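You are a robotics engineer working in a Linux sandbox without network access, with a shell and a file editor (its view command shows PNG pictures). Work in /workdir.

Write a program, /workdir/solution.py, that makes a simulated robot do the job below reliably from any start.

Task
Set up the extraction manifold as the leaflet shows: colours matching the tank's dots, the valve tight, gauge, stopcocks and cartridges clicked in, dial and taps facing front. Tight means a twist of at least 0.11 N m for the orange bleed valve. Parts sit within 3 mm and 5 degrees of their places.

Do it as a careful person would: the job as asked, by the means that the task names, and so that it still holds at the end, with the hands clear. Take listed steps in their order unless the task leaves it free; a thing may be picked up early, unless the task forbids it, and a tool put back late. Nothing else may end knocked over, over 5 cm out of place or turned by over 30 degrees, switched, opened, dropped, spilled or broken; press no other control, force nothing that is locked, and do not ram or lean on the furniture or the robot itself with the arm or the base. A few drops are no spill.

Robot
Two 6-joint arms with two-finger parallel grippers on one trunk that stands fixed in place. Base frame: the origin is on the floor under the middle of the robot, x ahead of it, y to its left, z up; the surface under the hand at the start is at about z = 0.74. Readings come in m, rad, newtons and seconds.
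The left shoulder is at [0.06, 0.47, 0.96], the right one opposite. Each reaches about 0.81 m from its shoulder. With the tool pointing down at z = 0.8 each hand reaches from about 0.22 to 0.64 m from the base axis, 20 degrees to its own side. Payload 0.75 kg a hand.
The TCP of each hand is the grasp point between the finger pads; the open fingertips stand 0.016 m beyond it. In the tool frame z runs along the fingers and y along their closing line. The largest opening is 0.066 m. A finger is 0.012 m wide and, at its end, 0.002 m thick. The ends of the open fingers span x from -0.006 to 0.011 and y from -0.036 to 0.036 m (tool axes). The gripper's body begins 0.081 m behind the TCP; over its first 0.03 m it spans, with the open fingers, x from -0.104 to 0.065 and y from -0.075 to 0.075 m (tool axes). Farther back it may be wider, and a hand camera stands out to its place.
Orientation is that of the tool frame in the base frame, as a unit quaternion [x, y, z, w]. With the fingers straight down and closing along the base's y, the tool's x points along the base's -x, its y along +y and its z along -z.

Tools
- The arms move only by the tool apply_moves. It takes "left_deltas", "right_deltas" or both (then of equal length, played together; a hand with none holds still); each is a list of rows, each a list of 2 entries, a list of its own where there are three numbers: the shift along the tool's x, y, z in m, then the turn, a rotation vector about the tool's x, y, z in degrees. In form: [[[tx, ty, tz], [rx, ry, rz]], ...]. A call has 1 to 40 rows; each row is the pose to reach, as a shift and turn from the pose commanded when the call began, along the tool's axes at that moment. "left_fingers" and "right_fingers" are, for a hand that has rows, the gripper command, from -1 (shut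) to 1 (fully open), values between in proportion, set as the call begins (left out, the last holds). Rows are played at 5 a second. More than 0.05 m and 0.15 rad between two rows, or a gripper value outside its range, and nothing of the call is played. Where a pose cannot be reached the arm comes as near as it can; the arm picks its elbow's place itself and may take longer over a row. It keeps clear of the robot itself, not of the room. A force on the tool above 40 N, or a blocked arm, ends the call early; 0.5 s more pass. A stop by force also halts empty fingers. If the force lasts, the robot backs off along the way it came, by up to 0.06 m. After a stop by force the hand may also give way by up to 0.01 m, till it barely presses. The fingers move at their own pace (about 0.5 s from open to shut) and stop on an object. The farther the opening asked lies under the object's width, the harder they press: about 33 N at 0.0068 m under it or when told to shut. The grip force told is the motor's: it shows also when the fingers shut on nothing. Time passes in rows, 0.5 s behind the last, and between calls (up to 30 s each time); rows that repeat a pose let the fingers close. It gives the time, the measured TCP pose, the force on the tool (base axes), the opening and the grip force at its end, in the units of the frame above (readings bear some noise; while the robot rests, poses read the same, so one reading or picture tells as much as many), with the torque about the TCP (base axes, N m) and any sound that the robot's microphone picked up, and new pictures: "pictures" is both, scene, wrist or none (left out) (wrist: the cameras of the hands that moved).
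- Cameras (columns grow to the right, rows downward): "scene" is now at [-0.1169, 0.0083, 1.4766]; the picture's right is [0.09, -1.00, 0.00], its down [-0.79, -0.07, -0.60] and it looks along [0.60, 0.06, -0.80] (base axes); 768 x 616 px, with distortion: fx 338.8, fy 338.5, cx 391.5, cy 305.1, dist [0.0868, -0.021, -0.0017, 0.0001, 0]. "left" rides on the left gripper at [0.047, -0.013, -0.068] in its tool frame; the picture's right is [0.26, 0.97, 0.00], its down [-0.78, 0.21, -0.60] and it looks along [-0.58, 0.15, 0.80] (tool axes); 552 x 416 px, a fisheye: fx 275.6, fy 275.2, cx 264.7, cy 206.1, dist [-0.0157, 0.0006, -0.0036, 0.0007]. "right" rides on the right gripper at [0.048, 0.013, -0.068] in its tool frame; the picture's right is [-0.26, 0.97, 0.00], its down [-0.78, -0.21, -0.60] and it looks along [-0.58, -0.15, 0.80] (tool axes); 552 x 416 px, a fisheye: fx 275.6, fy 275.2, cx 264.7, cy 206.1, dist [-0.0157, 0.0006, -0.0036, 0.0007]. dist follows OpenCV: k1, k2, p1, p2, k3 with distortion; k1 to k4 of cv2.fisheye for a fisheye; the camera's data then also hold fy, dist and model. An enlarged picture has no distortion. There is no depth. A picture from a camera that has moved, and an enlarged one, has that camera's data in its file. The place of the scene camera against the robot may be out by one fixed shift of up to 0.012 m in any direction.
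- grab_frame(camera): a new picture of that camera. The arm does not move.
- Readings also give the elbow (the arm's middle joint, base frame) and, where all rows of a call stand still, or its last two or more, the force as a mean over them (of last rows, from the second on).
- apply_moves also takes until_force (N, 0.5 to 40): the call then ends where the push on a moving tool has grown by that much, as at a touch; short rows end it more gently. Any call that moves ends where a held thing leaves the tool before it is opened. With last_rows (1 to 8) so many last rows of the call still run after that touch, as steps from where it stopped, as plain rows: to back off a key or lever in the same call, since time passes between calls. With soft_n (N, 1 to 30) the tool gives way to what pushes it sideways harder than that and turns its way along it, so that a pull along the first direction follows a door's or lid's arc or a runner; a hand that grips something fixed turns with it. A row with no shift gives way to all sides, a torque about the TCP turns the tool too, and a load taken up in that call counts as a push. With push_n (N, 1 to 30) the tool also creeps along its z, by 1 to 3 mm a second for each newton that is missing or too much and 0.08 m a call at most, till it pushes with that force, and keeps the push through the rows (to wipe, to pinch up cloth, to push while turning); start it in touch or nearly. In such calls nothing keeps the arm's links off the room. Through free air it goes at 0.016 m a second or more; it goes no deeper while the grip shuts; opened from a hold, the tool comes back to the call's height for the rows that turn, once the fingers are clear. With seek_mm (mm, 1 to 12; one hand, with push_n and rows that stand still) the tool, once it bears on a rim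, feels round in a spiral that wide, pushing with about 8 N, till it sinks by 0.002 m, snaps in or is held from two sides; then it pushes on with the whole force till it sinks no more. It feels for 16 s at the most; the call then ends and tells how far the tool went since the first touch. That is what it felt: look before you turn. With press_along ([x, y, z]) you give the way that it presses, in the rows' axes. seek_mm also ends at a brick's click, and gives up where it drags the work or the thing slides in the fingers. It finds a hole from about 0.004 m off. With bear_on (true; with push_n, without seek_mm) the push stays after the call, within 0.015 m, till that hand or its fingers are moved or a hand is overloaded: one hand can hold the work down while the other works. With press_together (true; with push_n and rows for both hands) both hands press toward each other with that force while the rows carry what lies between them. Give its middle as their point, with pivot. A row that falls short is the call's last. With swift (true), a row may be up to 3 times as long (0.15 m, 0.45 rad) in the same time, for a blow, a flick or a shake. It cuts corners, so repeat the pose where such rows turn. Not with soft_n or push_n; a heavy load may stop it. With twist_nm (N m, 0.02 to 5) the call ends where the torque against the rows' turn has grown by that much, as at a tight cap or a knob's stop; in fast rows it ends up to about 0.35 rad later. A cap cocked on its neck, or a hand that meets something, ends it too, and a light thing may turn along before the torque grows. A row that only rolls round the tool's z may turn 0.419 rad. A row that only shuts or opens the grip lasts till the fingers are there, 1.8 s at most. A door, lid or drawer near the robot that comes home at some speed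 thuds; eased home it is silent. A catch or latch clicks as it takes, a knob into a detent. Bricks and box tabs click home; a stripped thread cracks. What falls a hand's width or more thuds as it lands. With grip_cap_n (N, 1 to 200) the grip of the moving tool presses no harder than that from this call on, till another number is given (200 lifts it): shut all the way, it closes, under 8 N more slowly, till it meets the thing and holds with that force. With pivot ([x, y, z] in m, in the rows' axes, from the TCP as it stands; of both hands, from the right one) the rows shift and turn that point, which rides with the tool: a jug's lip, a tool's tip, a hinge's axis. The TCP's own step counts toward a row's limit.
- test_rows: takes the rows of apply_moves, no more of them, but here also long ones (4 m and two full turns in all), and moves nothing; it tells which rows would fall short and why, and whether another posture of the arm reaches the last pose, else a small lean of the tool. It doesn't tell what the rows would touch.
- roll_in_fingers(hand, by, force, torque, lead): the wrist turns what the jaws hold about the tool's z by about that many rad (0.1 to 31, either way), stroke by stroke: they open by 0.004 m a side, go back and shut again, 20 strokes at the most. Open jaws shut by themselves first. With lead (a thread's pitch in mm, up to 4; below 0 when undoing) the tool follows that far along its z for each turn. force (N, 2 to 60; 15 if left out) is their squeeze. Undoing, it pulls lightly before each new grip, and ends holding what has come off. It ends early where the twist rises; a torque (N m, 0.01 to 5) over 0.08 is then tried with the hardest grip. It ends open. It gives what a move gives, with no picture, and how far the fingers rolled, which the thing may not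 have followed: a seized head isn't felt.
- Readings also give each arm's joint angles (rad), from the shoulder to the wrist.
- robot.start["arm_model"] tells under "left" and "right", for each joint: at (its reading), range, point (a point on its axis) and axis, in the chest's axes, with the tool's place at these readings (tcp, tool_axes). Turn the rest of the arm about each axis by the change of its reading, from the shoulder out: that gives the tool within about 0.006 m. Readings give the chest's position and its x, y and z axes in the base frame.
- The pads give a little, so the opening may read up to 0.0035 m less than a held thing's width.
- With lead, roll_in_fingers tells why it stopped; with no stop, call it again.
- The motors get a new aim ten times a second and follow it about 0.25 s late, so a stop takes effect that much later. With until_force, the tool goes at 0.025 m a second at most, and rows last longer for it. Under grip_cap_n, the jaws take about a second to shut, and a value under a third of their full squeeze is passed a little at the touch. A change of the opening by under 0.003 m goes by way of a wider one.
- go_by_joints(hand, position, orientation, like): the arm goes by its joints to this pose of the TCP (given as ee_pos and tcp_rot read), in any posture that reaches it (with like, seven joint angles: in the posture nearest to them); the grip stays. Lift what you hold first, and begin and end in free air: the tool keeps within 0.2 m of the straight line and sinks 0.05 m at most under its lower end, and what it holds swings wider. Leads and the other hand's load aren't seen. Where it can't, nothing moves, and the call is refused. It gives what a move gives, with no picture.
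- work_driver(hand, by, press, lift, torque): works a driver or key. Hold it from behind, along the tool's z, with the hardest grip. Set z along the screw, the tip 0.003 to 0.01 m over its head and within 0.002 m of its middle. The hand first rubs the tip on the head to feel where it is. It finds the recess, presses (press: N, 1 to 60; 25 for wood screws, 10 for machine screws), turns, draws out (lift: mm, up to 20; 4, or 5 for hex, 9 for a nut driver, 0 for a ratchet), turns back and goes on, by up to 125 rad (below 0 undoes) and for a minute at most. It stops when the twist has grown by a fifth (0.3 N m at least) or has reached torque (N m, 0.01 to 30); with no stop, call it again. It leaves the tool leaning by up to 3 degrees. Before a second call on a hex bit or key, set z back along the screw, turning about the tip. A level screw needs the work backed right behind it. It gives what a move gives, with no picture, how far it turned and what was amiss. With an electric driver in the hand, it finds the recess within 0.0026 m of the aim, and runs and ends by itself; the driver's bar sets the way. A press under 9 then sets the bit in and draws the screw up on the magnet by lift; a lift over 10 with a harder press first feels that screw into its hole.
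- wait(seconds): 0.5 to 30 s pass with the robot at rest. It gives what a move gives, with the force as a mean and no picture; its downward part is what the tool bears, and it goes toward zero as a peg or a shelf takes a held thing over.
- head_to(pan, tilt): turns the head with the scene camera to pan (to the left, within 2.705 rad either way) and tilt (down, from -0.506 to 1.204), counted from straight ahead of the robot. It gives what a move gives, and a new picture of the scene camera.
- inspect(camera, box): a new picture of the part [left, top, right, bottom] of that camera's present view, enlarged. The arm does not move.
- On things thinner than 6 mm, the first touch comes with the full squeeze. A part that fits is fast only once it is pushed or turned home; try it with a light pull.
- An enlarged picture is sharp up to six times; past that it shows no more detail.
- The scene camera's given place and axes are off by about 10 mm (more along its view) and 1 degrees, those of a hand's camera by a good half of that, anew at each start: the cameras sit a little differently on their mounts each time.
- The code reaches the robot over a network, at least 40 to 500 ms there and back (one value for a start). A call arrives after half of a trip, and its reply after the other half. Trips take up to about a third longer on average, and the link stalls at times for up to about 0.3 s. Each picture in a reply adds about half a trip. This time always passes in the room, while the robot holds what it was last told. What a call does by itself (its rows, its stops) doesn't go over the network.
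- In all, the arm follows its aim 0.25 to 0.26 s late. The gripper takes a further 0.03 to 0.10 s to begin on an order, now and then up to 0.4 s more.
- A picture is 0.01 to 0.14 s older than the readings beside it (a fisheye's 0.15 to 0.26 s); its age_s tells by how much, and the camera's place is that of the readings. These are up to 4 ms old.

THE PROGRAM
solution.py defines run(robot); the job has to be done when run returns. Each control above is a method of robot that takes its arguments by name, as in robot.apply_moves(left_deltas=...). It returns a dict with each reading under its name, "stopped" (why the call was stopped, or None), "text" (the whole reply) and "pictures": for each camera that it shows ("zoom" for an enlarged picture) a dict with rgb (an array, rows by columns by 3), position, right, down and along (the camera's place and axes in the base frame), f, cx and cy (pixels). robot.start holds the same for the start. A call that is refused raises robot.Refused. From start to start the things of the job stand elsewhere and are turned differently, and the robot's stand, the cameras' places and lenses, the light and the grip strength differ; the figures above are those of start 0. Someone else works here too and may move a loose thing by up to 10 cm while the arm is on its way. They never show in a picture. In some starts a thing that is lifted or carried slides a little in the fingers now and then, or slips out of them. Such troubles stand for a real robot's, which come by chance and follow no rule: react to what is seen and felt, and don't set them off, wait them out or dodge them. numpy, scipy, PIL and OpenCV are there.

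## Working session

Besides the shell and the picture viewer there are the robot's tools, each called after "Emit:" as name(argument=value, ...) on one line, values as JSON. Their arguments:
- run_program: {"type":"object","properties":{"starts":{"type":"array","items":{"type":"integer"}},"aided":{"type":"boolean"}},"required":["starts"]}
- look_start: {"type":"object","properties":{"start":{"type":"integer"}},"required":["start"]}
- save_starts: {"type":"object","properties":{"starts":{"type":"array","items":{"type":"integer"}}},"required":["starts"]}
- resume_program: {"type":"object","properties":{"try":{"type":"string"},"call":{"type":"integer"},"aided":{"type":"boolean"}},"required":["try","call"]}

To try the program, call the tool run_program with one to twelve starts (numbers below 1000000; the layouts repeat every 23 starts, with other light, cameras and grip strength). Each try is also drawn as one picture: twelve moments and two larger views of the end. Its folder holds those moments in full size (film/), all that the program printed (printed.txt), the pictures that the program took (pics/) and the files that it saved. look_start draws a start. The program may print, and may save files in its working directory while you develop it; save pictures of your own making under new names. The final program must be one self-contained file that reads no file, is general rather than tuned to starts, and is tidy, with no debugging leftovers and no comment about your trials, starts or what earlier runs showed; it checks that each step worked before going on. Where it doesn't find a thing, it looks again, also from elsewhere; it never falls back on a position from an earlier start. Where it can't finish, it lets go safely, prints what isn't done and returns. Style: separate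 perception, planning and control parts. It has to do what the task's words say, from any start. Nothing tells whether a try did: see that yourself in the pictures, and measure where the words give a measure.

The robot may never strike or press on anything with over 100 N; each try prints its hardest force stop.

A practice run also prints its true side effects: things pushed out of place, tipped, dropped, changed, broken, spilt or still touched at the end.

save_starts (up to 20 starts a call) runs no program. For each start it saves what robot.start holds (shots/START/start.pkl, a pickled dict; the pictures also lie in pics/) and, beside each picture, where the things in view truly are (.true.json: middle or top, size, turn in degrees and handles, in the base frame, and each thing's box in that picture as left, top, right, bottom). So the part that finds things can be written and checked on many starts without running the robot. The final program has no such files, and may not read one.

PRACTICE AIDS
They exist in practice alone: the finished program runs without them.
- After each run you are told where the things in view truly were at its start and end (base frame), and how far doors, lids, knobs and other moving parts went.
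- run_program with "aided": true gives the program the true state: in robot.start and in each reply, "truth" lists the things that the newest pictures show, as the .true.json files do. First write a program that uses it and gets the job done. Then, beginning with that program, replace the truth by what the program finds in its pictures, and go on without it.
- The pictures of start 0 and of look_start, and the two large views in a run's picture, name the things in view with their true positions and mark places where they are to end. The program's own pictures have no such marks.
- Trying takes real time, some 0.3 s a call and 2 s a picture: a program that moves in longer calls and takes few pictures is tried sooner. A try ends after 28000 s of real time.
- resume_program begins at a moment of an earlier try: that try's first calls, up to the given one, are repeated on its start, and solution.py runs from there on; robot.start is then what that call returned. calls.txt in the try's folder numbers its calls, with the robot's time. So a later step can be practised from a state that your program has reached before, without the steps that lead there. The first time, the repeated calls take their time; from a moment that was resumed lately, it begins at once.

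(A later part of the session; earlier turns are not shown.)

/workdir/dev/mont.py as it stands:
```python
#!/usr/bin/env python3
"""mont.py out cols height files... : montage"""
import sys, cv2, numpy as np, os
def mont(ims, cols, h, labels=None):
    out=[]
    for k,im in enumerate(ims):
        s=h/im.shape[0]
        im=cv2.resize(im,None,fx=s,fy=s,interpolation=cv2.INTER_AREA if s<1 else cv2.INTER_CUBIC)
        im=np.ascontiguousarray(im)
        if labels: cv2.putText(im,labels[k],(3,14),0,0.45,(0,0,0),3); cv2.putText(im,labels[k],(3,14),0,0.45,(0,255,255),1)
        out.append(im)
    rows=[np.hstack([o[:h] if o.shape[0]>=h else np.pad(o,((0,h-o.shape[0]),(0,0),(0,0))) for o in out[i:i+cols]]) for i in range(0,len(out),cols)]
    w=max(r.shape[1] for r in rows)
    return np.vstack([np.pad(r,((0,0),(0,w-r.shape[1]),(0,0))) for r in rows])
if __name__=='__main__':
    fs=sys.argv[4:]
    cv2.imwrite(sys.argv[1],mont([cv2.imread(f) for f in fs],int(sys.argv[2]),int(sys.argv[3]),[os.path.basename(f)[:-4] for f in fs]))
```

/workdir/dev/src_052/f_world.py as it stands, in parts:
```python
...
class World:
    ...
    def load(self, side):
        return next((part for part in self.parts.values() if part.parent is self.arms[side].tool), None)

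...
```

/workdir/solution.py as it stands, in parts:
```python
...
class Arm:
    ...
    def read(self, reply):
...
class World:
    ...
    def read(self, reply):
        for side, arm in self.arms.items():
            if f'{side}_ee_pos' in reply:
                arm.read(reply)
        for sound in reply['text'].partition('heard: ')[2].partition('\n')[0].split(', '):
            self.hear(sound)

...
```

View /tmp/m.png

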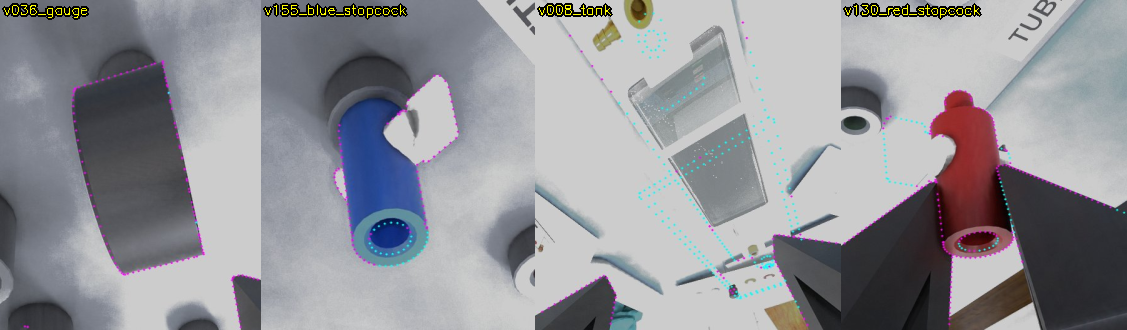

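Emit:
run_program(starts=[231,233,234,238,239,240,241,243,246,248])

```text
start 231: the program ran to its end; ended at 1276 s after 1068 calls; force stops 0; side effects: none; picture: runs/052_start231/film.png
truly, at the start (base frame, m): white tube rack middle [0.417, 0.304, 0.794], turned 88.0 degrees; cream manifold lid middle [0.644, 0.28, 0.769], turned -91.0 degrees; red collection tube middle [0.583, -0.447, 0.787], turned -90.0 degrees; yellow collection tube middle [0.583, -0.339, 0.787], turned -90.0 degrees; green collection tube middle [0.583, -0.501, 0.787], turned -90.0 degrees; blue collection tube middle [0.583, -0.393, 0.787], turned -90.0 degrees; red stopcock middle [0.398, -0.408, 0.765], turned -76.0 degrees; red extraction cartridge middle [0.523, -0.501, 0.786], turned -90.0 degrees; yellow stopcock middle [0.394, -0.497, 0.765], turned 140.0 degrees; yellow extraction cartridge middle [0.523, -0.447, 0.786], turned -90.0 degrees; green stopcock middle [0.404, -0.339, 0.766], turned -90.0 degrees; green extraction cartridge middle [0.523, -0.393, 0.786], turned -90.0 degrees; blue stopcock middle [0.394, -0.453, 0.765], turned 33.0 degrees; blue extraction cartridge middle [0.523, -0.339, 0.786], turned -90.0 degrees; vacuum gauge middle [0.464, -0.474, 0.78], turned -90.0 degrees; orange bleed valve middle [0.464, -0.366, 0.765], turned -90.0 degrees
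truly, at the end (base frame, m): white tube rack middle [0.534, -0.091, 0.798], turned 91.0 degrees; cream manifold lid middle [0.534, -0.089, 0.868], turned -90.0 degrees; red collection tube middle [0.532, -0.01, 0.795], turned -29.0 degrees; yellow collection tube middle [0.534, -0.049, 0.795], turned -74.0 degrees; green collection tube middle [0.535, -0.132, 0.795], turned -74.0 degrees; blue collection tube middle [0.534, -0.173, 0.795], turned 0.0 degrees; red stopcock middle [0.529, -0.007, 0.879], turned -90.0 degrees; red extraction cartridge middle [0.533, -0.007, 0.923], turned -151.0 degrees; yellow stopcock middle [0.53, -0.049, 0.879], turned -88.0 degrees; yellow extraction cartridge middle [0.534, -0.048, 0.923], turned 46.0 degrees; green stopcock middle [0.53, -0.13, 0.879], turned -89.0 degrees; green extraction cartridge middle [0.534, -0.13, 0.923], turned -44.0 degrees; blue stopcock middle [0.53, -0.171, 0.879], turned -89.0 degrees; blue extraction cartridge middle [0.534, -0.171, 0.923], turned -59.0 degrees; vacuum gauge middle [0.535, -0.248, 0.811], turned -89.0 degrees; orange bleed valve middle [0.532, 0.068, 0.796], turned -73.0 degrees
The manifold is set up.

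start 233: the program ran to its end; ended at 1415 s after 1012 calls; force stops 0; side effects: none; picture: runs/052_start233/film.png
truly, at the start (base frame, m): white tube rack middle [0.323, 0.237, 0.794], turned 58.0 degrees; cream manifold lid middle [0.528, 0.265, 0.772], turned -89.0 degrees; red collection tube middle [0.533, -0.447, 0.787], turned -90.0 degrees; yellow collection tube middle [0.533, -0.339, 0.787], turned -90.0 degrees; green collection tube middle [0.533, -0.501, 0.787], turned -90.0 degrees; blue collection tube middle [0.533, -0.393, 0.787], turned -90.0 degrees; red stopcock middle [0.339, -0.386, 0.765], turned -67.0 degrees; red extraction cartridge middle [0.473, -0.501, 0.786], turned -90.0 degrees; yellow stopcock middle [0.354, -0.501, 0.766], turned -90.0 degrees; yellow extraction cartridge middle [0.473, -0.447, 0.786], turned -90.0 degrees; green stopcock middle [0.354, -0.339, 0.766], turned -90.0 degrees; green extraction cartridge middle [0.473, -0.393, 0.786], turned -90.0 degrees; blue stopcock middle [0.354, -0.447, 0.766], turned -90.0 degrees; blue extraction cartridge middle [0.473, -0.339, 0.786], turned -90.0 degrees; vacuum gauge middle [0.414, -0.474, 0.78], turned -90.0 degrees; orange bleed valve middle [0.398, -0.379, 0.765], turned -127.0 degrees
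truly, at the end (base frame, m): white tube rack middle [0.485, -0.09, 0.798], turned 90.0 degrees; cream manifold lid middle [0.486, -0.09, 0.868], turned -90.0 degrees; yellow collection tube middle [0.486, -0.048, 0.795], turned -90.0 degrees; green collection tube middle [0.486, -0.131, 0.795], turned -76.0 degrees; blue collection tube middle [0.485, -0.172, 0.795], turned -2.0 degrees; red stopcock middle [0.482, -0.008, 0.879], turned -90.0 degrees; red extraction cartridge middle [0.486, -0.008, 0.923], turned -150.0 degrees; yellow stopcock middle [0.482, -0.049, 0.879], turned -90.0 degrees; yellow extraction cartridge middle [0.486, -0.049, 0.923], turned -76.0 degrees; green stopcock middle [0.482, -0.131, 0.879], turned -90.0 degrees; green extraction cartridge middle [0.486, -0.131, 0.923], turned -75.0 degrees; blue stopcock middle [0.482, -0.172, 0.879], turned -90.0 degrees; blue extraction cartridge middle [0.486, -0.172, 0.923], turned -46.0 degrees; vacuum gauge middle [0.485, -0.248, 0.811], turned -91.0 degrees; orange bleed valve middle [0.485, 0.068, 0.796], turned -112.0 degrees; tube board middle [0.44, -0.42, 0.759], turned -90.0 degrees
lid: it did not go down
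The manifold is set up.

start 234: the program ran to its end; ended at 1397 s after 1093 calls; force stops 0; side effects: none; picture: runs/052_start234/film.png
truly, at the start (base frame, m): white tube rack middle [0.377, 0.473, 0.793], turned 101.0 degrees; cream manifold lid middle [0.599, 0.368, 0.772], turned 45.0 degrees; red collection tube middle [0.589, -0.356, 0.787], turned -85.0 degrees; yellow collection tube middle [0.58, -0.248, 0.787], turned -85.0 degrees; green collection tube middle [0.594, -0.409, 0.787], turned -85.0 degrees; blue collection tube middle [0.585, -0.302, 0.787], turned -85.0 degrees; red stopcock middle [0.405, -0.297, 0.765], turned -121.0 degrees; red extraction cartridge middle [0.534, -0.414, 0.786], turned -85.0 degrees; yellow stopcock middle [0.425, -0.415, 0.765], turned -12.0 degrees; yellow extraction cartridge middle [0.529, -0.36, 0.786], turned -85.0 degrees; green stopcock middle [0.402, -0.263, 0.766], turned -85.0 degrees; green extraction cartridge middle [0.525, -0.307, 0.786], turned -85.0 degrees; blue stopcock middle [0.411, -0.37, 0.766], turned -85.0 degrees; blue extraction cartridge middle [0.542, -0.256, 0.759], turned -25.0 degrees; vacuum gauge middle [0.484, -0.372, 0.78], turned 97.0 degrees; orange bleed valve middle [0.464, -0.285, 0.765], turned -85.0 degrees
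truly, at the end (base frame, m): white tube rack middle [0.534, 0.009, 0.798], turned -90.0 degrees; cream manifold lid middle [0.535, 0.009, 0.868], turned -90.0 degrees; red collection tube middle [0.534, 0.092, 0.795], turned 50.0 degrees; yellow collection tube middle [0.535, 0.051, 0.795], turned 20.0 degrees; green collection tube middle [0.535, -0.032, 0.795], turned -40.0 degrees; blue collection tube middle [0.535, -0.073, 0.795], turned 6.0 degrees; red stopcock middle [0.531, 0.091, 0.879], turned -90.0 degrees; red extraction cartridge middle [0.535, 0.091, 0.923], turned -144.0 degrees; yellow stopcock middle [0.531, 0.05, 0.879], turned -88.0 degrees; yellow extraction cartridge middle [0.535, 0.05, 0.923], turned -144.0 degrees; green stopcock middle [0.531, -0.032, 0.879], turned -91.0 degrees; green extraction cartridge middle [0.535, -0.032, 0.923], turned -29.0 degrees; blue stopcock middle [0.532, -0.073, 0.879], turned -89.0 degrees; blue extraction cartridge middle [0.536, -0.073, 0.923], turned 63.0 degrees; vacuum gauge middle [0.535, -0.148, 0.811], turned -90.0 degrees; orange bleed valve middle [0.533, 0.168, 0.796], turned -8.0 degrees
The manifold is set up.

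start 238: the program ran to its end; ended at 1408 s after 1107 calls; force stops 0; side effects: none; picture: runs/052_start238/film.png
truly, at the start (base frame, m): white tube rack middle [0.41, 0.167, 0.794], turned 92.0 degrees; cream manifold lid middle [0.63, 0.276, 0.771], turned 174.0 degrees; red collection tube middle [0.581, -0.413, 0.787], turned -91.0 degrees; yellow collection tube middle [0.581, -0.305, 0.787], turned -91.0 degrees; green collection tube middle [0.58, -0.467, 0.787], turned -91.0 degrees; blue collection tube middle [0.581, -0.359, 0.787], turned -91.0 degrees; red stopcock middle [0.428, -0.381, 0.755], turned 63.0 degrees; red extraction cartridge middle [0.52, -0.466, 0.786], turned -91.0 degrees; yellow stopcock middle [0.417, -0.471, 0.765], turned -24.0 degrees; yellow extraction cartridge middle [0.521, -0.412, 0.786], turned -91.0 degrees; green stopcock middle [0.403, -0.303, 0.766], turned -91.0 degrees; green extraction cartridge middle [0.521, -0.358, 0.786], turned -91.0 degrees; blue stopcock middle [0.402, -0.411, 0.766], turned -91.0 degrees; blue extraction cartridge middle [0.521, -0.304, 0.786], turned -91.0 degrees; vacuum gauge middle [0.461, -0.438, 0.78], turned -91.0 degrees; orange bleed valve middle [0.462, -0.33, 0.765], turned -91.0 degrees
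truly, at the end (base frame, m): white tube rack middle [0.535, -0.041, 0.798], turned 90.0 degrees; cream manifold lid middle [0.535, -0.039, 0.868], turned -90.0 degrees; red collection tube middle [0.536, 0.041, 0.795], turned -136.0 degrees; yellow collection tube middle [0.535, -0.001, 0.795], turned -165.0 degrees; green collection tube middle [0.535, -0.082, 0.795], turned -61.0 degrees; blue collection tube middle [0.535, -0.124, 0.795], turned -16.0 degrees; red stopcock middle [0.531, 0.043, 0.879], turned -90.0 degrees; red extraction cartridge middle [0.535, 0.043, 0.923], turned -151.0 degrees; yellow stopcock middle [0.531, 0.002, 0.879], turned -89.0 degrees; yellow extraction cartridge middle [0.535, 0.002, 0.923], turned -180.0 degrees; green stopcock middle [0.531, -0.08, 0.879], turned -89.0 degrees; green extraction cartridge middle [0.535, -0.08, 0.923], turned -61.0 degrees; blue stopcock middle [0.531, -0.121, 0.879], turned -90.0 degrees; blue extraction cartridge middle [0.535, -0.121, 0.923], turned -61.0 degrees; vacuum gauge middle [0.535, -0.198, 0.811], turned -89.0 degrees; orange bleed valve middle [0.534, 0.118, 0.796], turned 1.0 degrees
red cartridge: it is not seen where it was
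The manifold is set up.

start 239: the program ran to its end; ended at 1731 s after 1110 calls; force stops 0; side effects: none; picture: runs/052_start239/film.png
truly, at the start (base frame, m): white tube rack middle [0.355, 0.367, 0.792], turned 68.0 degrees; cream manifold lid middle [0.582, 0.443, 0.772], turned 6.0 degrees; red collection tube middle [0.583, -0.347, 0.787], turned -90.0 degrees; yellow collection tube middle [0.583, -0.239, 0.787], turned -90.0 degrees; green collection tube middle [0.583, -0.401, 0.787], turned -90.0 degrees; blue collection tube middle [0.583, -0.293, 0.787], turned -90.0 degrees; red stopcock middle [0.404, -0.293, 0.766], turned -90.0 degrees; red extraction cartridge middle [0.523, -0.401, 0.786], turned -90.0 degrees; yellow stopcock middle [0.404, -0.401, 0.766], turned -90.0 degrees; yellow extraction cartridge middle [0.538, -0.362, 0.786], turned -73.0 degrees; green stopcock middle [0.378, -0.25, 0.755], turned -79.0 degrees; green extraction cartridge middle [0.523, -0.293, 0.786], turned -90.0 degrees; blue stopcock middle [0.393, -0.34, 0.765], turned 139.0 degrees; blue extraction cartridge middle [0.523, -0.239, 0.786], turned -90.0 degrees; vacuum gauge middle [0.464, -0.374, 0.78], turned -90.0 degrees; orange bleed valve middle [0.464, -0.266, 0.765], turned -90.0 degrees
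truly, at the end (base frame, m): white tube rack middle [0.534, 0.009, 0.798], turned -90.0 degrees; cream manifold lid middle [0.535, 0.011, 0.868], turned -90.0 degrees; red collection tube middle [0.534, 0.092, 0.795], turned 46.0 degrees; yellow collection tube middle [0.535, 0.05, 0.795], turned 15.0 degrees; green collection tube middle [0.534, -0.032, 0.795], turned -90.0 degrees; blue collection tube middle [0.534, -0.073, 0.795], turned -30.0 degrees; red stopcock middle [0.53, 0.093, 0.879], turned -88.0 degrees; red extraction cartridge middle [0.534, 0.093, 0.923], turned -117.0 degrees; yellow stopcock middle [0.53, 0.052, 0.879], turned -88.0 degrees; yellow extraction cartridge middle [0.534, 0.052, 0.923], turned -130.0 degrees; green stopcock middle [0.531, -0.03, 0.879], turned -90.0 degrees; green extraction cartridge middle [0.535, -0.03, 0.923], turned -104.0 degrees; blue stopcock middle [0.531, -0.071, 0.879], turned -88.0 degrees; blue extraction cartridge middle [0.535, -0.071, 0.923], turned -102.0 degrees; vacuum gauge middle [0.535, -0.148, 0.811], turned -89.0 degrees; orange bleed valve middle [0.532, 0.168, 0.796], turned -71.0 degrees
The manifold is set up.

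start 240: the program ran to its end; ended at 1435 s after 1109 calls; force stops 0; side effects: none; picture: runs/052_start240/film.png
truly, at the start (base frame, m): white tube rack middle [0.526, 0.393, 0.794], turned 175.0 degrees; cream manifold lid middle [0.633, 0.242, 0.771], turned 176.0 degrees; red collection tube middle [0.583, -0.397, 0.787], turned -90.0 degrees; yellow collection tube middle [0.583, -0.289, 0.787], turned -90.0 degrees; green collection tube middle [0.583, -0.451, 0.787], turned -90.0 degrees; blue collection tube middle [0.583, -0.343, 0.787], turned -90.0 degrees; red stopcock middle [0.384, -0.328, 0.765], turned -70.0 degrees; red extraction cartridge middle [0.523, -0.451, 0.786], turned -90.0 degrees; yellow stopcock middle [0.404, -0.451, 0.766], turned -90.0 degrees; yellow extraction cartridge middle [0.523, -0.397, 0.786], turned -90.0 degrees; green stopcock middle [0.404, -0.289, 0.766], turned -90.0 degrees; green extraction cartridge middle [0.523, -0.343, 0.786], turned -90.0 degrees; blue stopcock middle [0.404, -0.397, 0.766], turned -90.0 degrees; blue extraction cartridge middle [0.523, -0.289, 0.786], turned -90.0 degrees; vacuum gauge middle [0.464, -0.424, 0.78], turned -90.0 degrees; orange bleed valve middle [0.464, -0.316, 0.765], turned -90.0 degrees
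truly, at the end (base frame, m): white tube rack middle [0.535, -0.041, 0.798], turned 90.0 degrees; cream manifold lid middle [0.536, -0.04, 0.868], turned -90.0 degrees; red collection tube middle [0.534, 0.04, 0.795], turned -134.0 degrees; yellow collection tube middle [0.535, 0.0, 0.795], turned -144.0 degrees; green collection tube middle [0.536, -0.082, 0.795], turned -104.0 degrees; blue collection tube middle [0.535, -0.124, 0.795], turned -15.0 degrees; red stopcock middle [0.532, 0.042, 0.879], turned -91.0 degrees; red extraction cartridge middle [0.536, 0.042, 0.923], turned -137.0 degrees; yellow stopcock middle [0.532, 0.001, 0.879], turned -90.0 degrees; yellow extraction cartridge middle [0.536, 0.001, 0.923], turned -150.0 degrees; green stopcock middle [0.532, -0.081, 0.879], turned -90.0 degrees; green extraction cartridge middle [0.536, -0.081, 0.923], turned -90.0 degrees; blue stopcock middle [0.532, -0.123, 0.879], turned -89.0 degrees; blue extraction cartridge middle [0.536, -0.122, 0.923], turned -59.0 degrees; vacuum gauge middle [0.535, -0.198, 0.811], turned -90.0 degrees; orange bleed valve middle [0.535, 0.118, 0.796], turned 1.0 degrees
rack: it is not seen where it was
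The manifold is set up.

start 241: the program ran to its end; ended at 1729 s after 1081 calls; force stops 0; side effects: none; picture: runs/052_start241/film.png
truly, at the start (base frame, m): white tube rack middle [0.422, 0.288, 0.794], turned -116.0 degrees; cream manifold lid middle [0.682, 0.266, 0.77], turned -68.0 degrees; red collection tube middle [0.646, -0.449, 0.787], turned -90.0 degrees; yellow collection tube middle [0.645, -0.341, 0.787], turned -90.0 degrees; green collection tube middle [0.646, -0.503, 0.787], turned -90.0 degrees; blue collection tube middle [0.646, -0.395, 0.787], turned -90.0 degrees; red stopcock middle [0.467, -0.396, 0.766], turned -90.0 degrees; red extraction cartridge middle [0.586, -0.504, 0.786], turned -90.0 degrees; yellow stopcock middle [0.467, -0.504, 0.766], turned -90.0 degrees; yellow extraction cartridge middle [0.586, -0.45, 0.786], turned -90.0 degrees; green stopcock middle [0.466, -0.342, 0.766], turned -90.0 degrees; green extraction cartridge middle [0.586, -0.396, 0.786], turned -90.0 degrees; blue stopcock middle [0.467, -0.45, 0.766], turned -90.0 degrees; blue extraction cartridge middle [0.585, -0.342, 0.786], turned -90.0 degrees; vacuum gauge middle [0.527, -0.477, 0.78], turned -90.0 degrees; orange bleed valve middle [0.546, -0.378, 0.765], turned 95.0 degrees
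truly, at the end (base frame, m): white tube rack middle [0.578, -0.088, 0.798], turned -88.0 degrees; cream manifold lid middle [0.578, -0.088, 0.868], turned -87.0 degrees; red collection tube middle [0.575, -0.006, 0.795], turned -87.0 degrees; yellow collection tube middle [0.576, -0.048, 0.795], turned -103.0 degrees; green collection tube middle [0.581, -0.129, 0.795], turned -88.0 degrees; blue collection tube middle [0.581, -0.17, 0.795], turned -115.0 degrees; red stopcock middle [0.57, -0.007, 0.879], turned -85.0 degrees; red extraction cartridge middle [0.574, -0.006, 0.923], turned -116.0 degrees; yellow stopcock middle [0.572, -0.048, 0.879], turned -86.0 degrees; yellow extraction cartridge middle [0.576, -0.047, 0.923], turned -132.0 degrees; green stopcock middle [0.576, -0.129, 0.879], turned -89.0 degrees; green extraction cartridge middle [0.58, -0.129, 0.923], turned -88.0 degrees; blue stopcock middle [0.578, -0.171, 0.879], turned -85.0 degrees; blue extraction cartridge middle [0.582, -0.17, 0.923], turned -70.0 degrees; vacuum gauge middle [0.585, -0.246, 0.811], turned -88.0 degrees; orange bleed valve middle [0.57, 0.069, 0.796], turned 173.0 degrees
The manifold is set up.

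start 243: the program ran to its end; ended at 1364 s after 1036 calls; force stops 0; side effects: none; picture: runs/052_start243/film.png
truly, at the start (base frame, m): white tube rack middle [0.366, 0.099, 0.784], turned 115.0 degrees; cream manifold lid middle [0.596, 0.341, 0.772], turned 125.0 degrees; red collection tube middle [0.599, -0.348, 0.787], turned -91.0 degrees; yellow collection tube middle [0.601, -0.24, 0.787], turned -91.0 degrees; green collection tube middle [0.598, -0.401, 0.787], turned -91.0 degrees; blue collection tube middle [0.6, -0.294, 0.787], turned -91.0 degrees; red stopcock middle [0.44, -0.301, 0.765], turned 130.0 degrees; red extraction cartridge middle [0.523, -0.416, 0.759], turned 67.0 degrees; yellow stopcock middle [0.419, -0.398, 0.766], turned -91.0 degrees; yellow extraction cartridge middle [0.539, -0.346, 0.786], turned -91.0 degrees; green stopcock middle [0.422, -0.236, 0.766], turned -91.0 degrees; green extraction cartridge middle [0.54, -0.292, 0.786], turned -91.0 degrees; blue stopcock middle [0.42, -0.344, 0.766], turned -91.0 degrees; blue extraction cartridge middle [0.541, -0.238, 0.786], turned -91.0 degrees; vacuum gauge middle [0.48, -0.372, 0.78], turned -91.0 degrees; orange bleed valve middle [0.482, -0.264, 0.765], turned -91.0 degrees
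truly, at the end (base frame, m): white tube rack middle [0.533, 0.011, 0.798], turned 91.0 degrees; cream manifold lid middle [0.534, 0.011, 0.868], turned -89.0 degrees; red collection tube middle [0.532, 0.093, 0.795], turned 15.0 degrees; yellow collection tube middle [0.533, 0.052, 0.795], turned 15.0 degrees; green collection tube middle [0.534, -0.03, 0.795], turned -90.0 degrees; blue collection tube middle [0.534, -0.071, 0.795], turned -15.0 degrees; red stopcock middle [0.529, 0.093, 0.879], turned -90.0 degrees; red extraction cartridge middle [0.533, 0.093, 0.923], turned 156.0 degrees; yellow stopcock middle [0.53, 0.052, 0.879], turned -90.0 degrees; yellow extraction cartridge middle [0.534, 0.052, 0.923], turned -150.0 degrees; green stopcock middle [0.531, -0.031, 0.879], turned -88.0 degrees; green extraction cartridge middle [0.535, -0.03, 0.923], turned -89.0 degrees; blue stopcock middle [0.531, -0.071, 0.879], turned -89.0 degrees; blue extraction cartridge middle [0.535, -0.071, 0.923], turned -45.0 degrees; vacuum gauge middle [0.535, -0.147, 0.811], turned -89.0 degrees; orange bleed valve middle [0.531, 0.169, 0.796], turned -79.0 degrees
The manifold is set up.

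start 246: the program ran to its end; ended at 1419 s after 1253 calls; force stops 0; side effects: none; picture: runs/052_start246/film.png
truly, at the start (base frame, m): white tube rack middle [0.394, 0.191, 0.791], turned 110.0 degrees; cream manifold lid middle [0.588, 0.272, 0.772], turned -81.0 degrees; red collection tube middle [0.648, -0.446, 0.787], turned -83.0 degrees; yellow collection tube middle [0.635, -0.339, 0.787], turned -83.0 degrees; green collection tube middle [0.654, -0.5, 0.787], turned -83.0 degrees; blue collection tube middle [0.642, -0.393, 0.787], turned -83.0 degrees; red stopcock middle [0.464, -0.413, 0.766], turned -83.0 degrees; red extraction cartridge middle [0.595, -0.507, 0.786], turned -83.0 degrees; yellow stopcock middle [0.476, -0.521, 0.766], turned -83.0 degrees; yellow extraction cartridge middle [0.588, -0.453, 0.786], turned -83.0 degrees; green stopcock middle [0.458, -0.36, 0.766], turned -83.0 degrees; green extraction cartridge middle [0.582, -0.4, 0.786], turned -83.0 degrees; blue stopcock middle [0.47, -0.467, 0.766], turned -83.0 degrees; blue extraction cartridge middle [0.576, -0.346, 0.786], turned -83.0 degrees; vacuum gauge middle [0.533, -0.487, 0.78], turned -83.0 degrees; orange bleed valve middle [0.52, -0.38, 0.765], turned -83.0 degrees
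truly, at the end (base frame, m): white tube rack middle [0.585, -0.091, 0.798], turned 90.0 degrees; cream manifold lid middle [0.586, -0.089, 0.868], turned -90.0 degrees; red collection tube middle [0.584, -0.008, 0.795], turned 3.0 degrees; yellow collection tube middle [0.584, -0.05, 0.795], turned -68.0 degrees; green collection tube middle [0.585, -0.131, 0.795], turned -83.0 degrees; blue collection tube middle [0.584, -0.173, 0.795], turned -113.0 degrees; red stopcock middle [0.582, -0.007, 0.879], turned -91.0 degrees; red extraction cartridge middle [0.586, -0.007, 0.923], turned -130.0 degrees; yellow stopcock middle [0.582, -0.048, 0.879], turned -91.0 degrees; yellow extraction cartridge middle [0.586, -0.048, 0.923], turned -129.0 degrees; green stopcock middle [0.582, -0.13, 0.879], turned -89.0 degrees; green extraction cartridge middle [0.586, -0.13, 0.923], turned -94.0 degrees; blue stopcock middle [0.582, -0.171, 0.879], turned -90.0 degrees; blue extraction cartridge middle [0.586, -0.171, 0.923], turned -67.0 degrees; vacuum gauge middle [0.585, -0.248, 0.811], turned -91.0 degrees; orange bleed valve middle [0.585, 0.068, 0.796], turned 11.0 degrees
The manifold is set up.

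start 248: the program ran to its end; ended at 1949 s after 1179 calls; force stops 0; side effects: none; picture: runs/052_start248/film.png
truly, at the start (base frame, m): white tube rack middle [0.431, 0.258, 0.792], turned -66.0 degrees; cream manifold lid middle [0.646, 0.443, 0.772], turned 46.0 degrees; red collection tube middle [0.635, -0.297, 0.787], turned -89.0 degrees; yellow collection tube middle [0.633, -0.189, 0.787], turned -89.0 degrees; green collection tube middle [0.636, -0.351, 0.787], turned -89.0 degrees; blue collection tube middle [0.634, -0.243, 0.787], turned -89.0 degrees; red stopcock middle [0.455, -0.246, 0.766], turned -89.0 degrees; red extraction cartridge middle [0.576, -0.352, 0.786], turned -89.0 degrees; yellow stopcock middle [0.457, -0.354, 0.766], turned -89.0 degrees; yellow extraction cartridge middle [0.575, -0.298, 0.786], turned -89.0 degrees; green stopcock middle [0.441, -0.2, 0.765], turned 137.0 degrees; green extraction cartridge middle [0.584, -0.266, 0.786], turned 117.0 degrees; blue stopcock middle [0.444, -0.316, 0.765], turned 96.0 degrees; blue extraction cartridge middle [0.573, -0.19, 0.786], turned -89.0 degrees; vacuum gauge middle [0.516, -0.326, 0.78], turned -89.0 degrees; orange bleed valve middle [0.515, -0.218, 0.765], turned -89.0 degrees
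truly, at the end (base frame, m): white tube rack middle [0.585, 0.06, 0.798], turned 89.0 degrees; cream manifold lid middle [0.586, 0.059, 0.868], turned -90.0 degrees; red collection tube middle [0.585, 0.143, 0.795], turned 48.0 degrees; yellow collection tube middle [0.585, 0.101, 0.795], turned 35.0 degrees; green collection tube middle [0.585, 0.02, 0.795], turned -137.0 degrees; blue collection tube middle [0.584, -0.022, 0.795], turned -90.0 degrees; red stopcock middle [0.582, 0.141, 0.879], turned -90.0 degrees; red extraction cartridge middle [0.586, 0.141, 0.923], turned -166.0 degrees; yellow stopcock middle [0.582, 0.1, 0.879], turned -90.0 degrees; yellow extraction cartridge middle [0.586, 0.1, 0.923], turned -15.0 degrees; green stopcock middle [0.582, 0.018, 0.879], turned -88.0 degrees; green extraction cartridge middle [0.586, 0.018, 0.923], turned -166.0 degrees; blue stopcock middle [0.582, -0.023, 0.879], turned -87.0 degrees; blue extraction cartridge middle [0.586, -0.023, 0.923], turned -10.0 degrees; vacuum gauge middle [0.585, -0.098, 0.811], turned -91.0 degrees; orange bleed valve middle [0.585, 0.218, 0.796], turned -57.0 degrees
The manifold is set up.
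```

View /workdir/runs/052_start233/film.png

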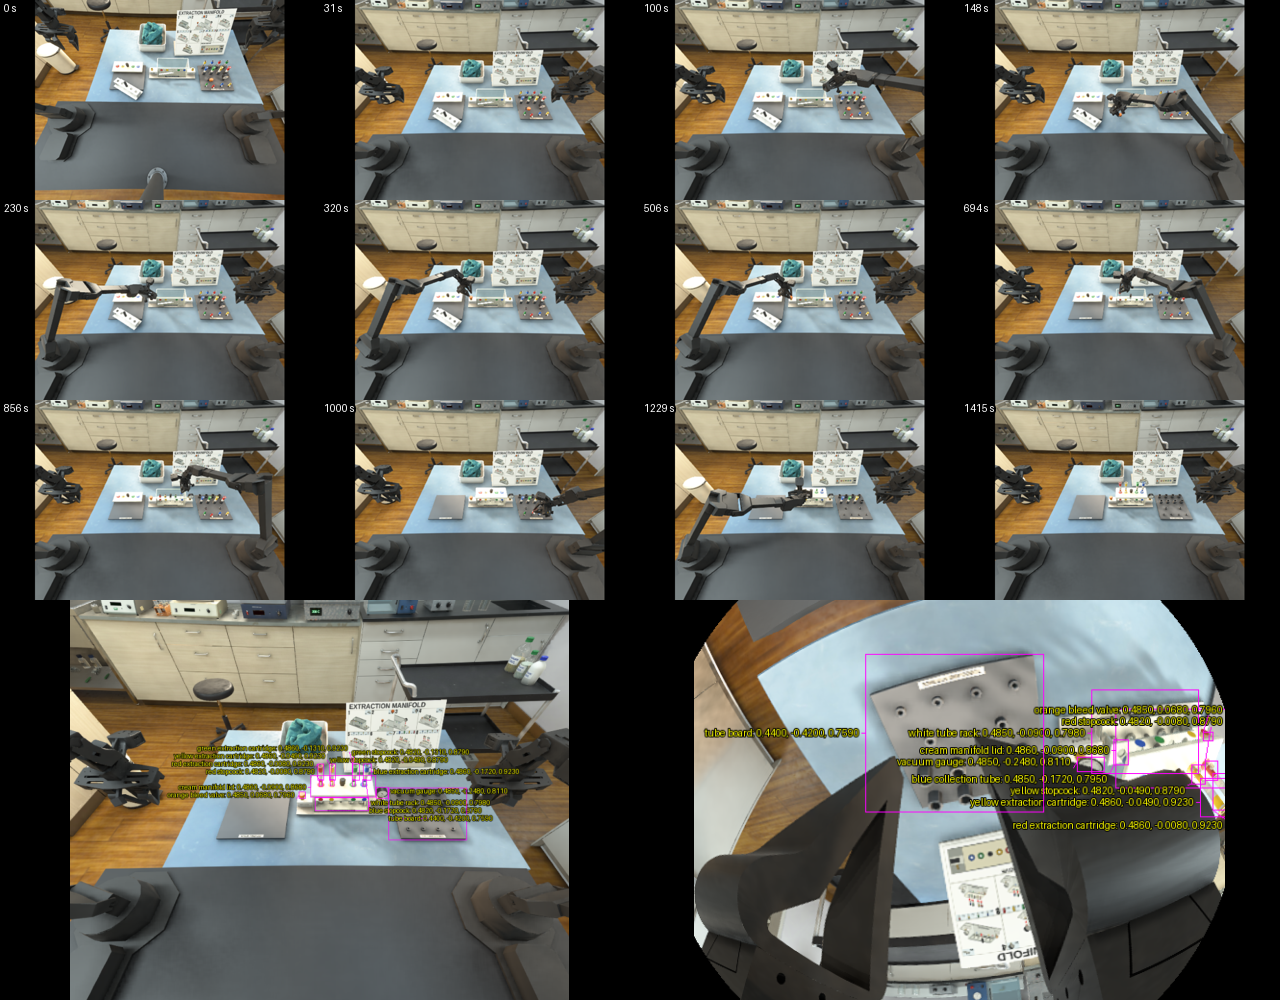

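```bash
cd /workdir; ls runs/052_start233/film; ls runs/052_start233/pics | grep png | sort -n | tail -3
```

```text
00_0s.png
01_31s.png
02_100s.png
03_148s.png
04_230s.png
05_320s.png
06_506s.png
07_694s.png
08_856s.png
09_1000s.png
10_1229s.png
11_1415s.png
1070_zoom.png
1071_zoom.png
1072_zoom.png
```

```bash
cd /workdir && awk '$2>850 && $2<1005 && /inspect/ {printf "%s ",$1}' runs/052_start233/calls.txt; python3 - <<'E'
import glob,json,os
d='runs/052_start233/'
t={int(l.split()[0]):float(l.split()[1]) for l in open(d+'calls.txt') if l[:1].isdigit()}
ins=[n for n,l in ((int(l.split()[0]),l) for l in open(d+'calls.txt') if l[:1].isdigit()) if 'inspect' in l]
fs=sorted(glob.glob(d+'pics/*_zoom.png'),key=lambda f:int(os.path.basename(f).split('_')[0])); print(len(ins),len(fs))
sel=[f for n,f in zip(ins,fs) if 800<t[n]<1000 and json.load(open(f[:-3]+'json'))['position'][2]>1.3]+fs[-4:-1]
os.system('python3 dev/mont.py /tmp/m.png 4 290 '+' '.join(sel[-16:]))
E
```

```text
560 561 583 584 587 606 607 611 619 625 626 631 632 652 653 658 659 671 672 676 684 210 210
```

View /tmp/m.png

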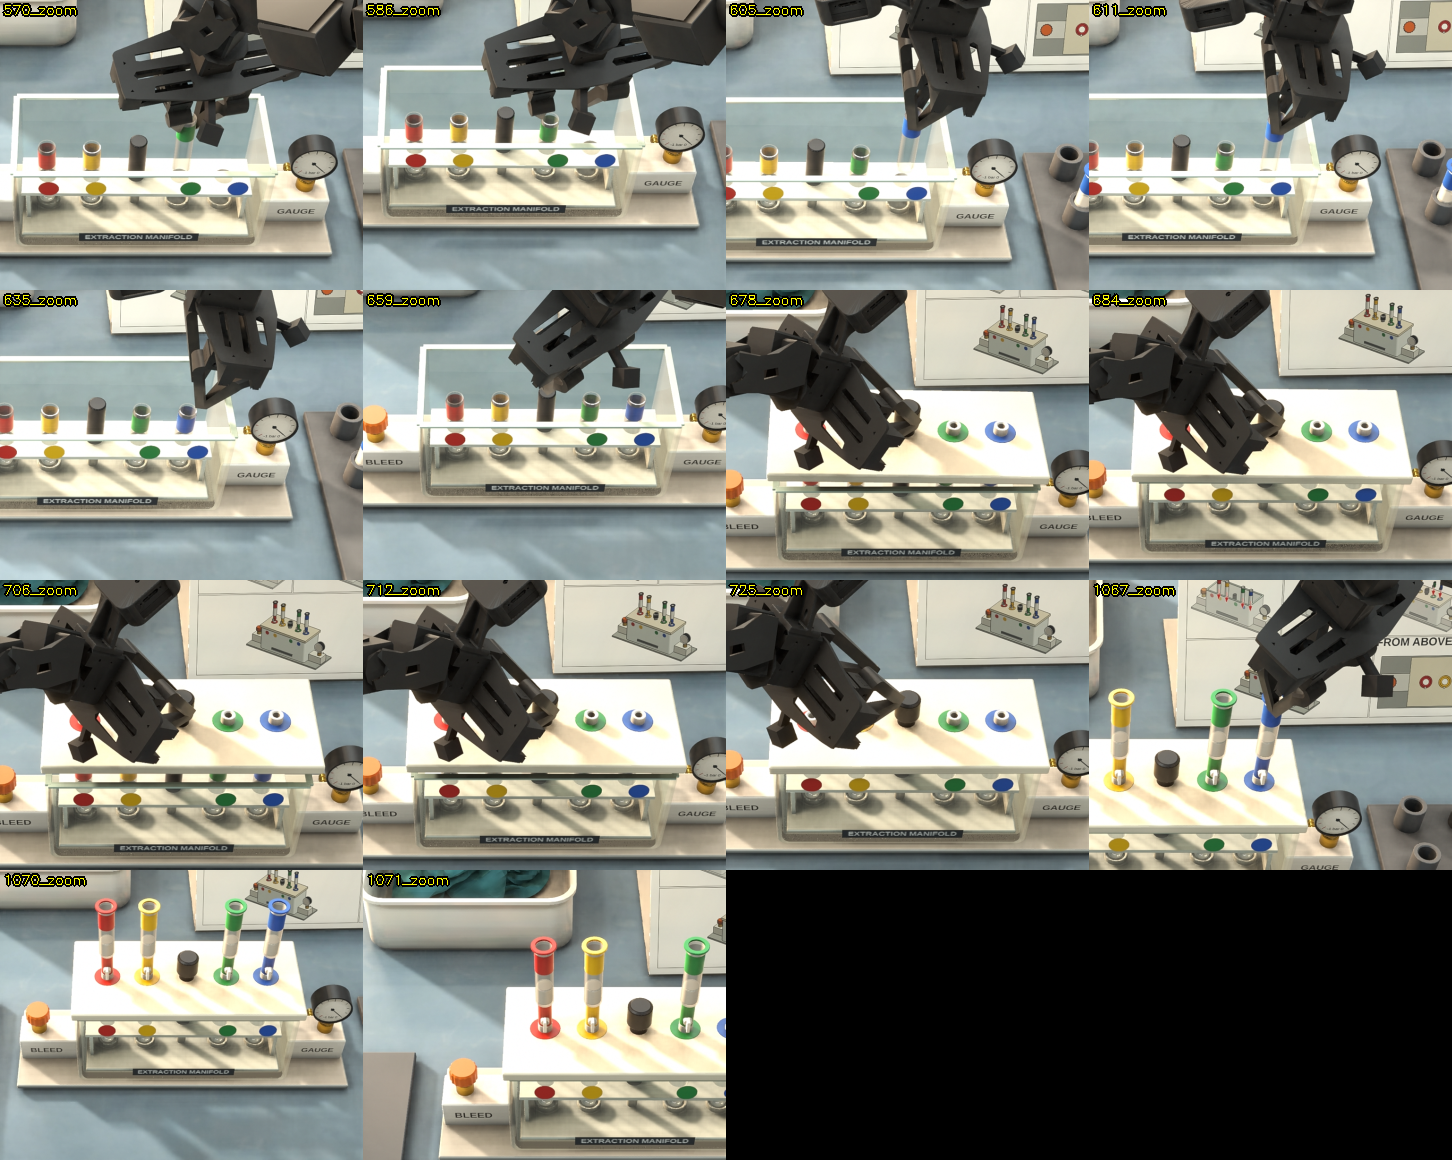

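```bash
cd /workdir && cmp solution.py dev/solution_052.py && echo same && wc -l solution.py && python -c "import ast;ast.parse(open('solution.py').read());print('parses')" && grep -nE "open\(|imread|imwrite|pickle|np\.load|np\.save|truth|\.save\(" solution.py; grep -nE "^(import|from) " solution.py; grep -niE "#.*(start [0-9]|trial|earlier run|debug|todo)" solution.py
```

```text
same
2766 solution.py
parses
6:import contextlib
7:import dataclasses
8:import itertools
9:import math
11:import cv2
12:import numpy as np
13:from scipy.spatial.transform import Rotation
```

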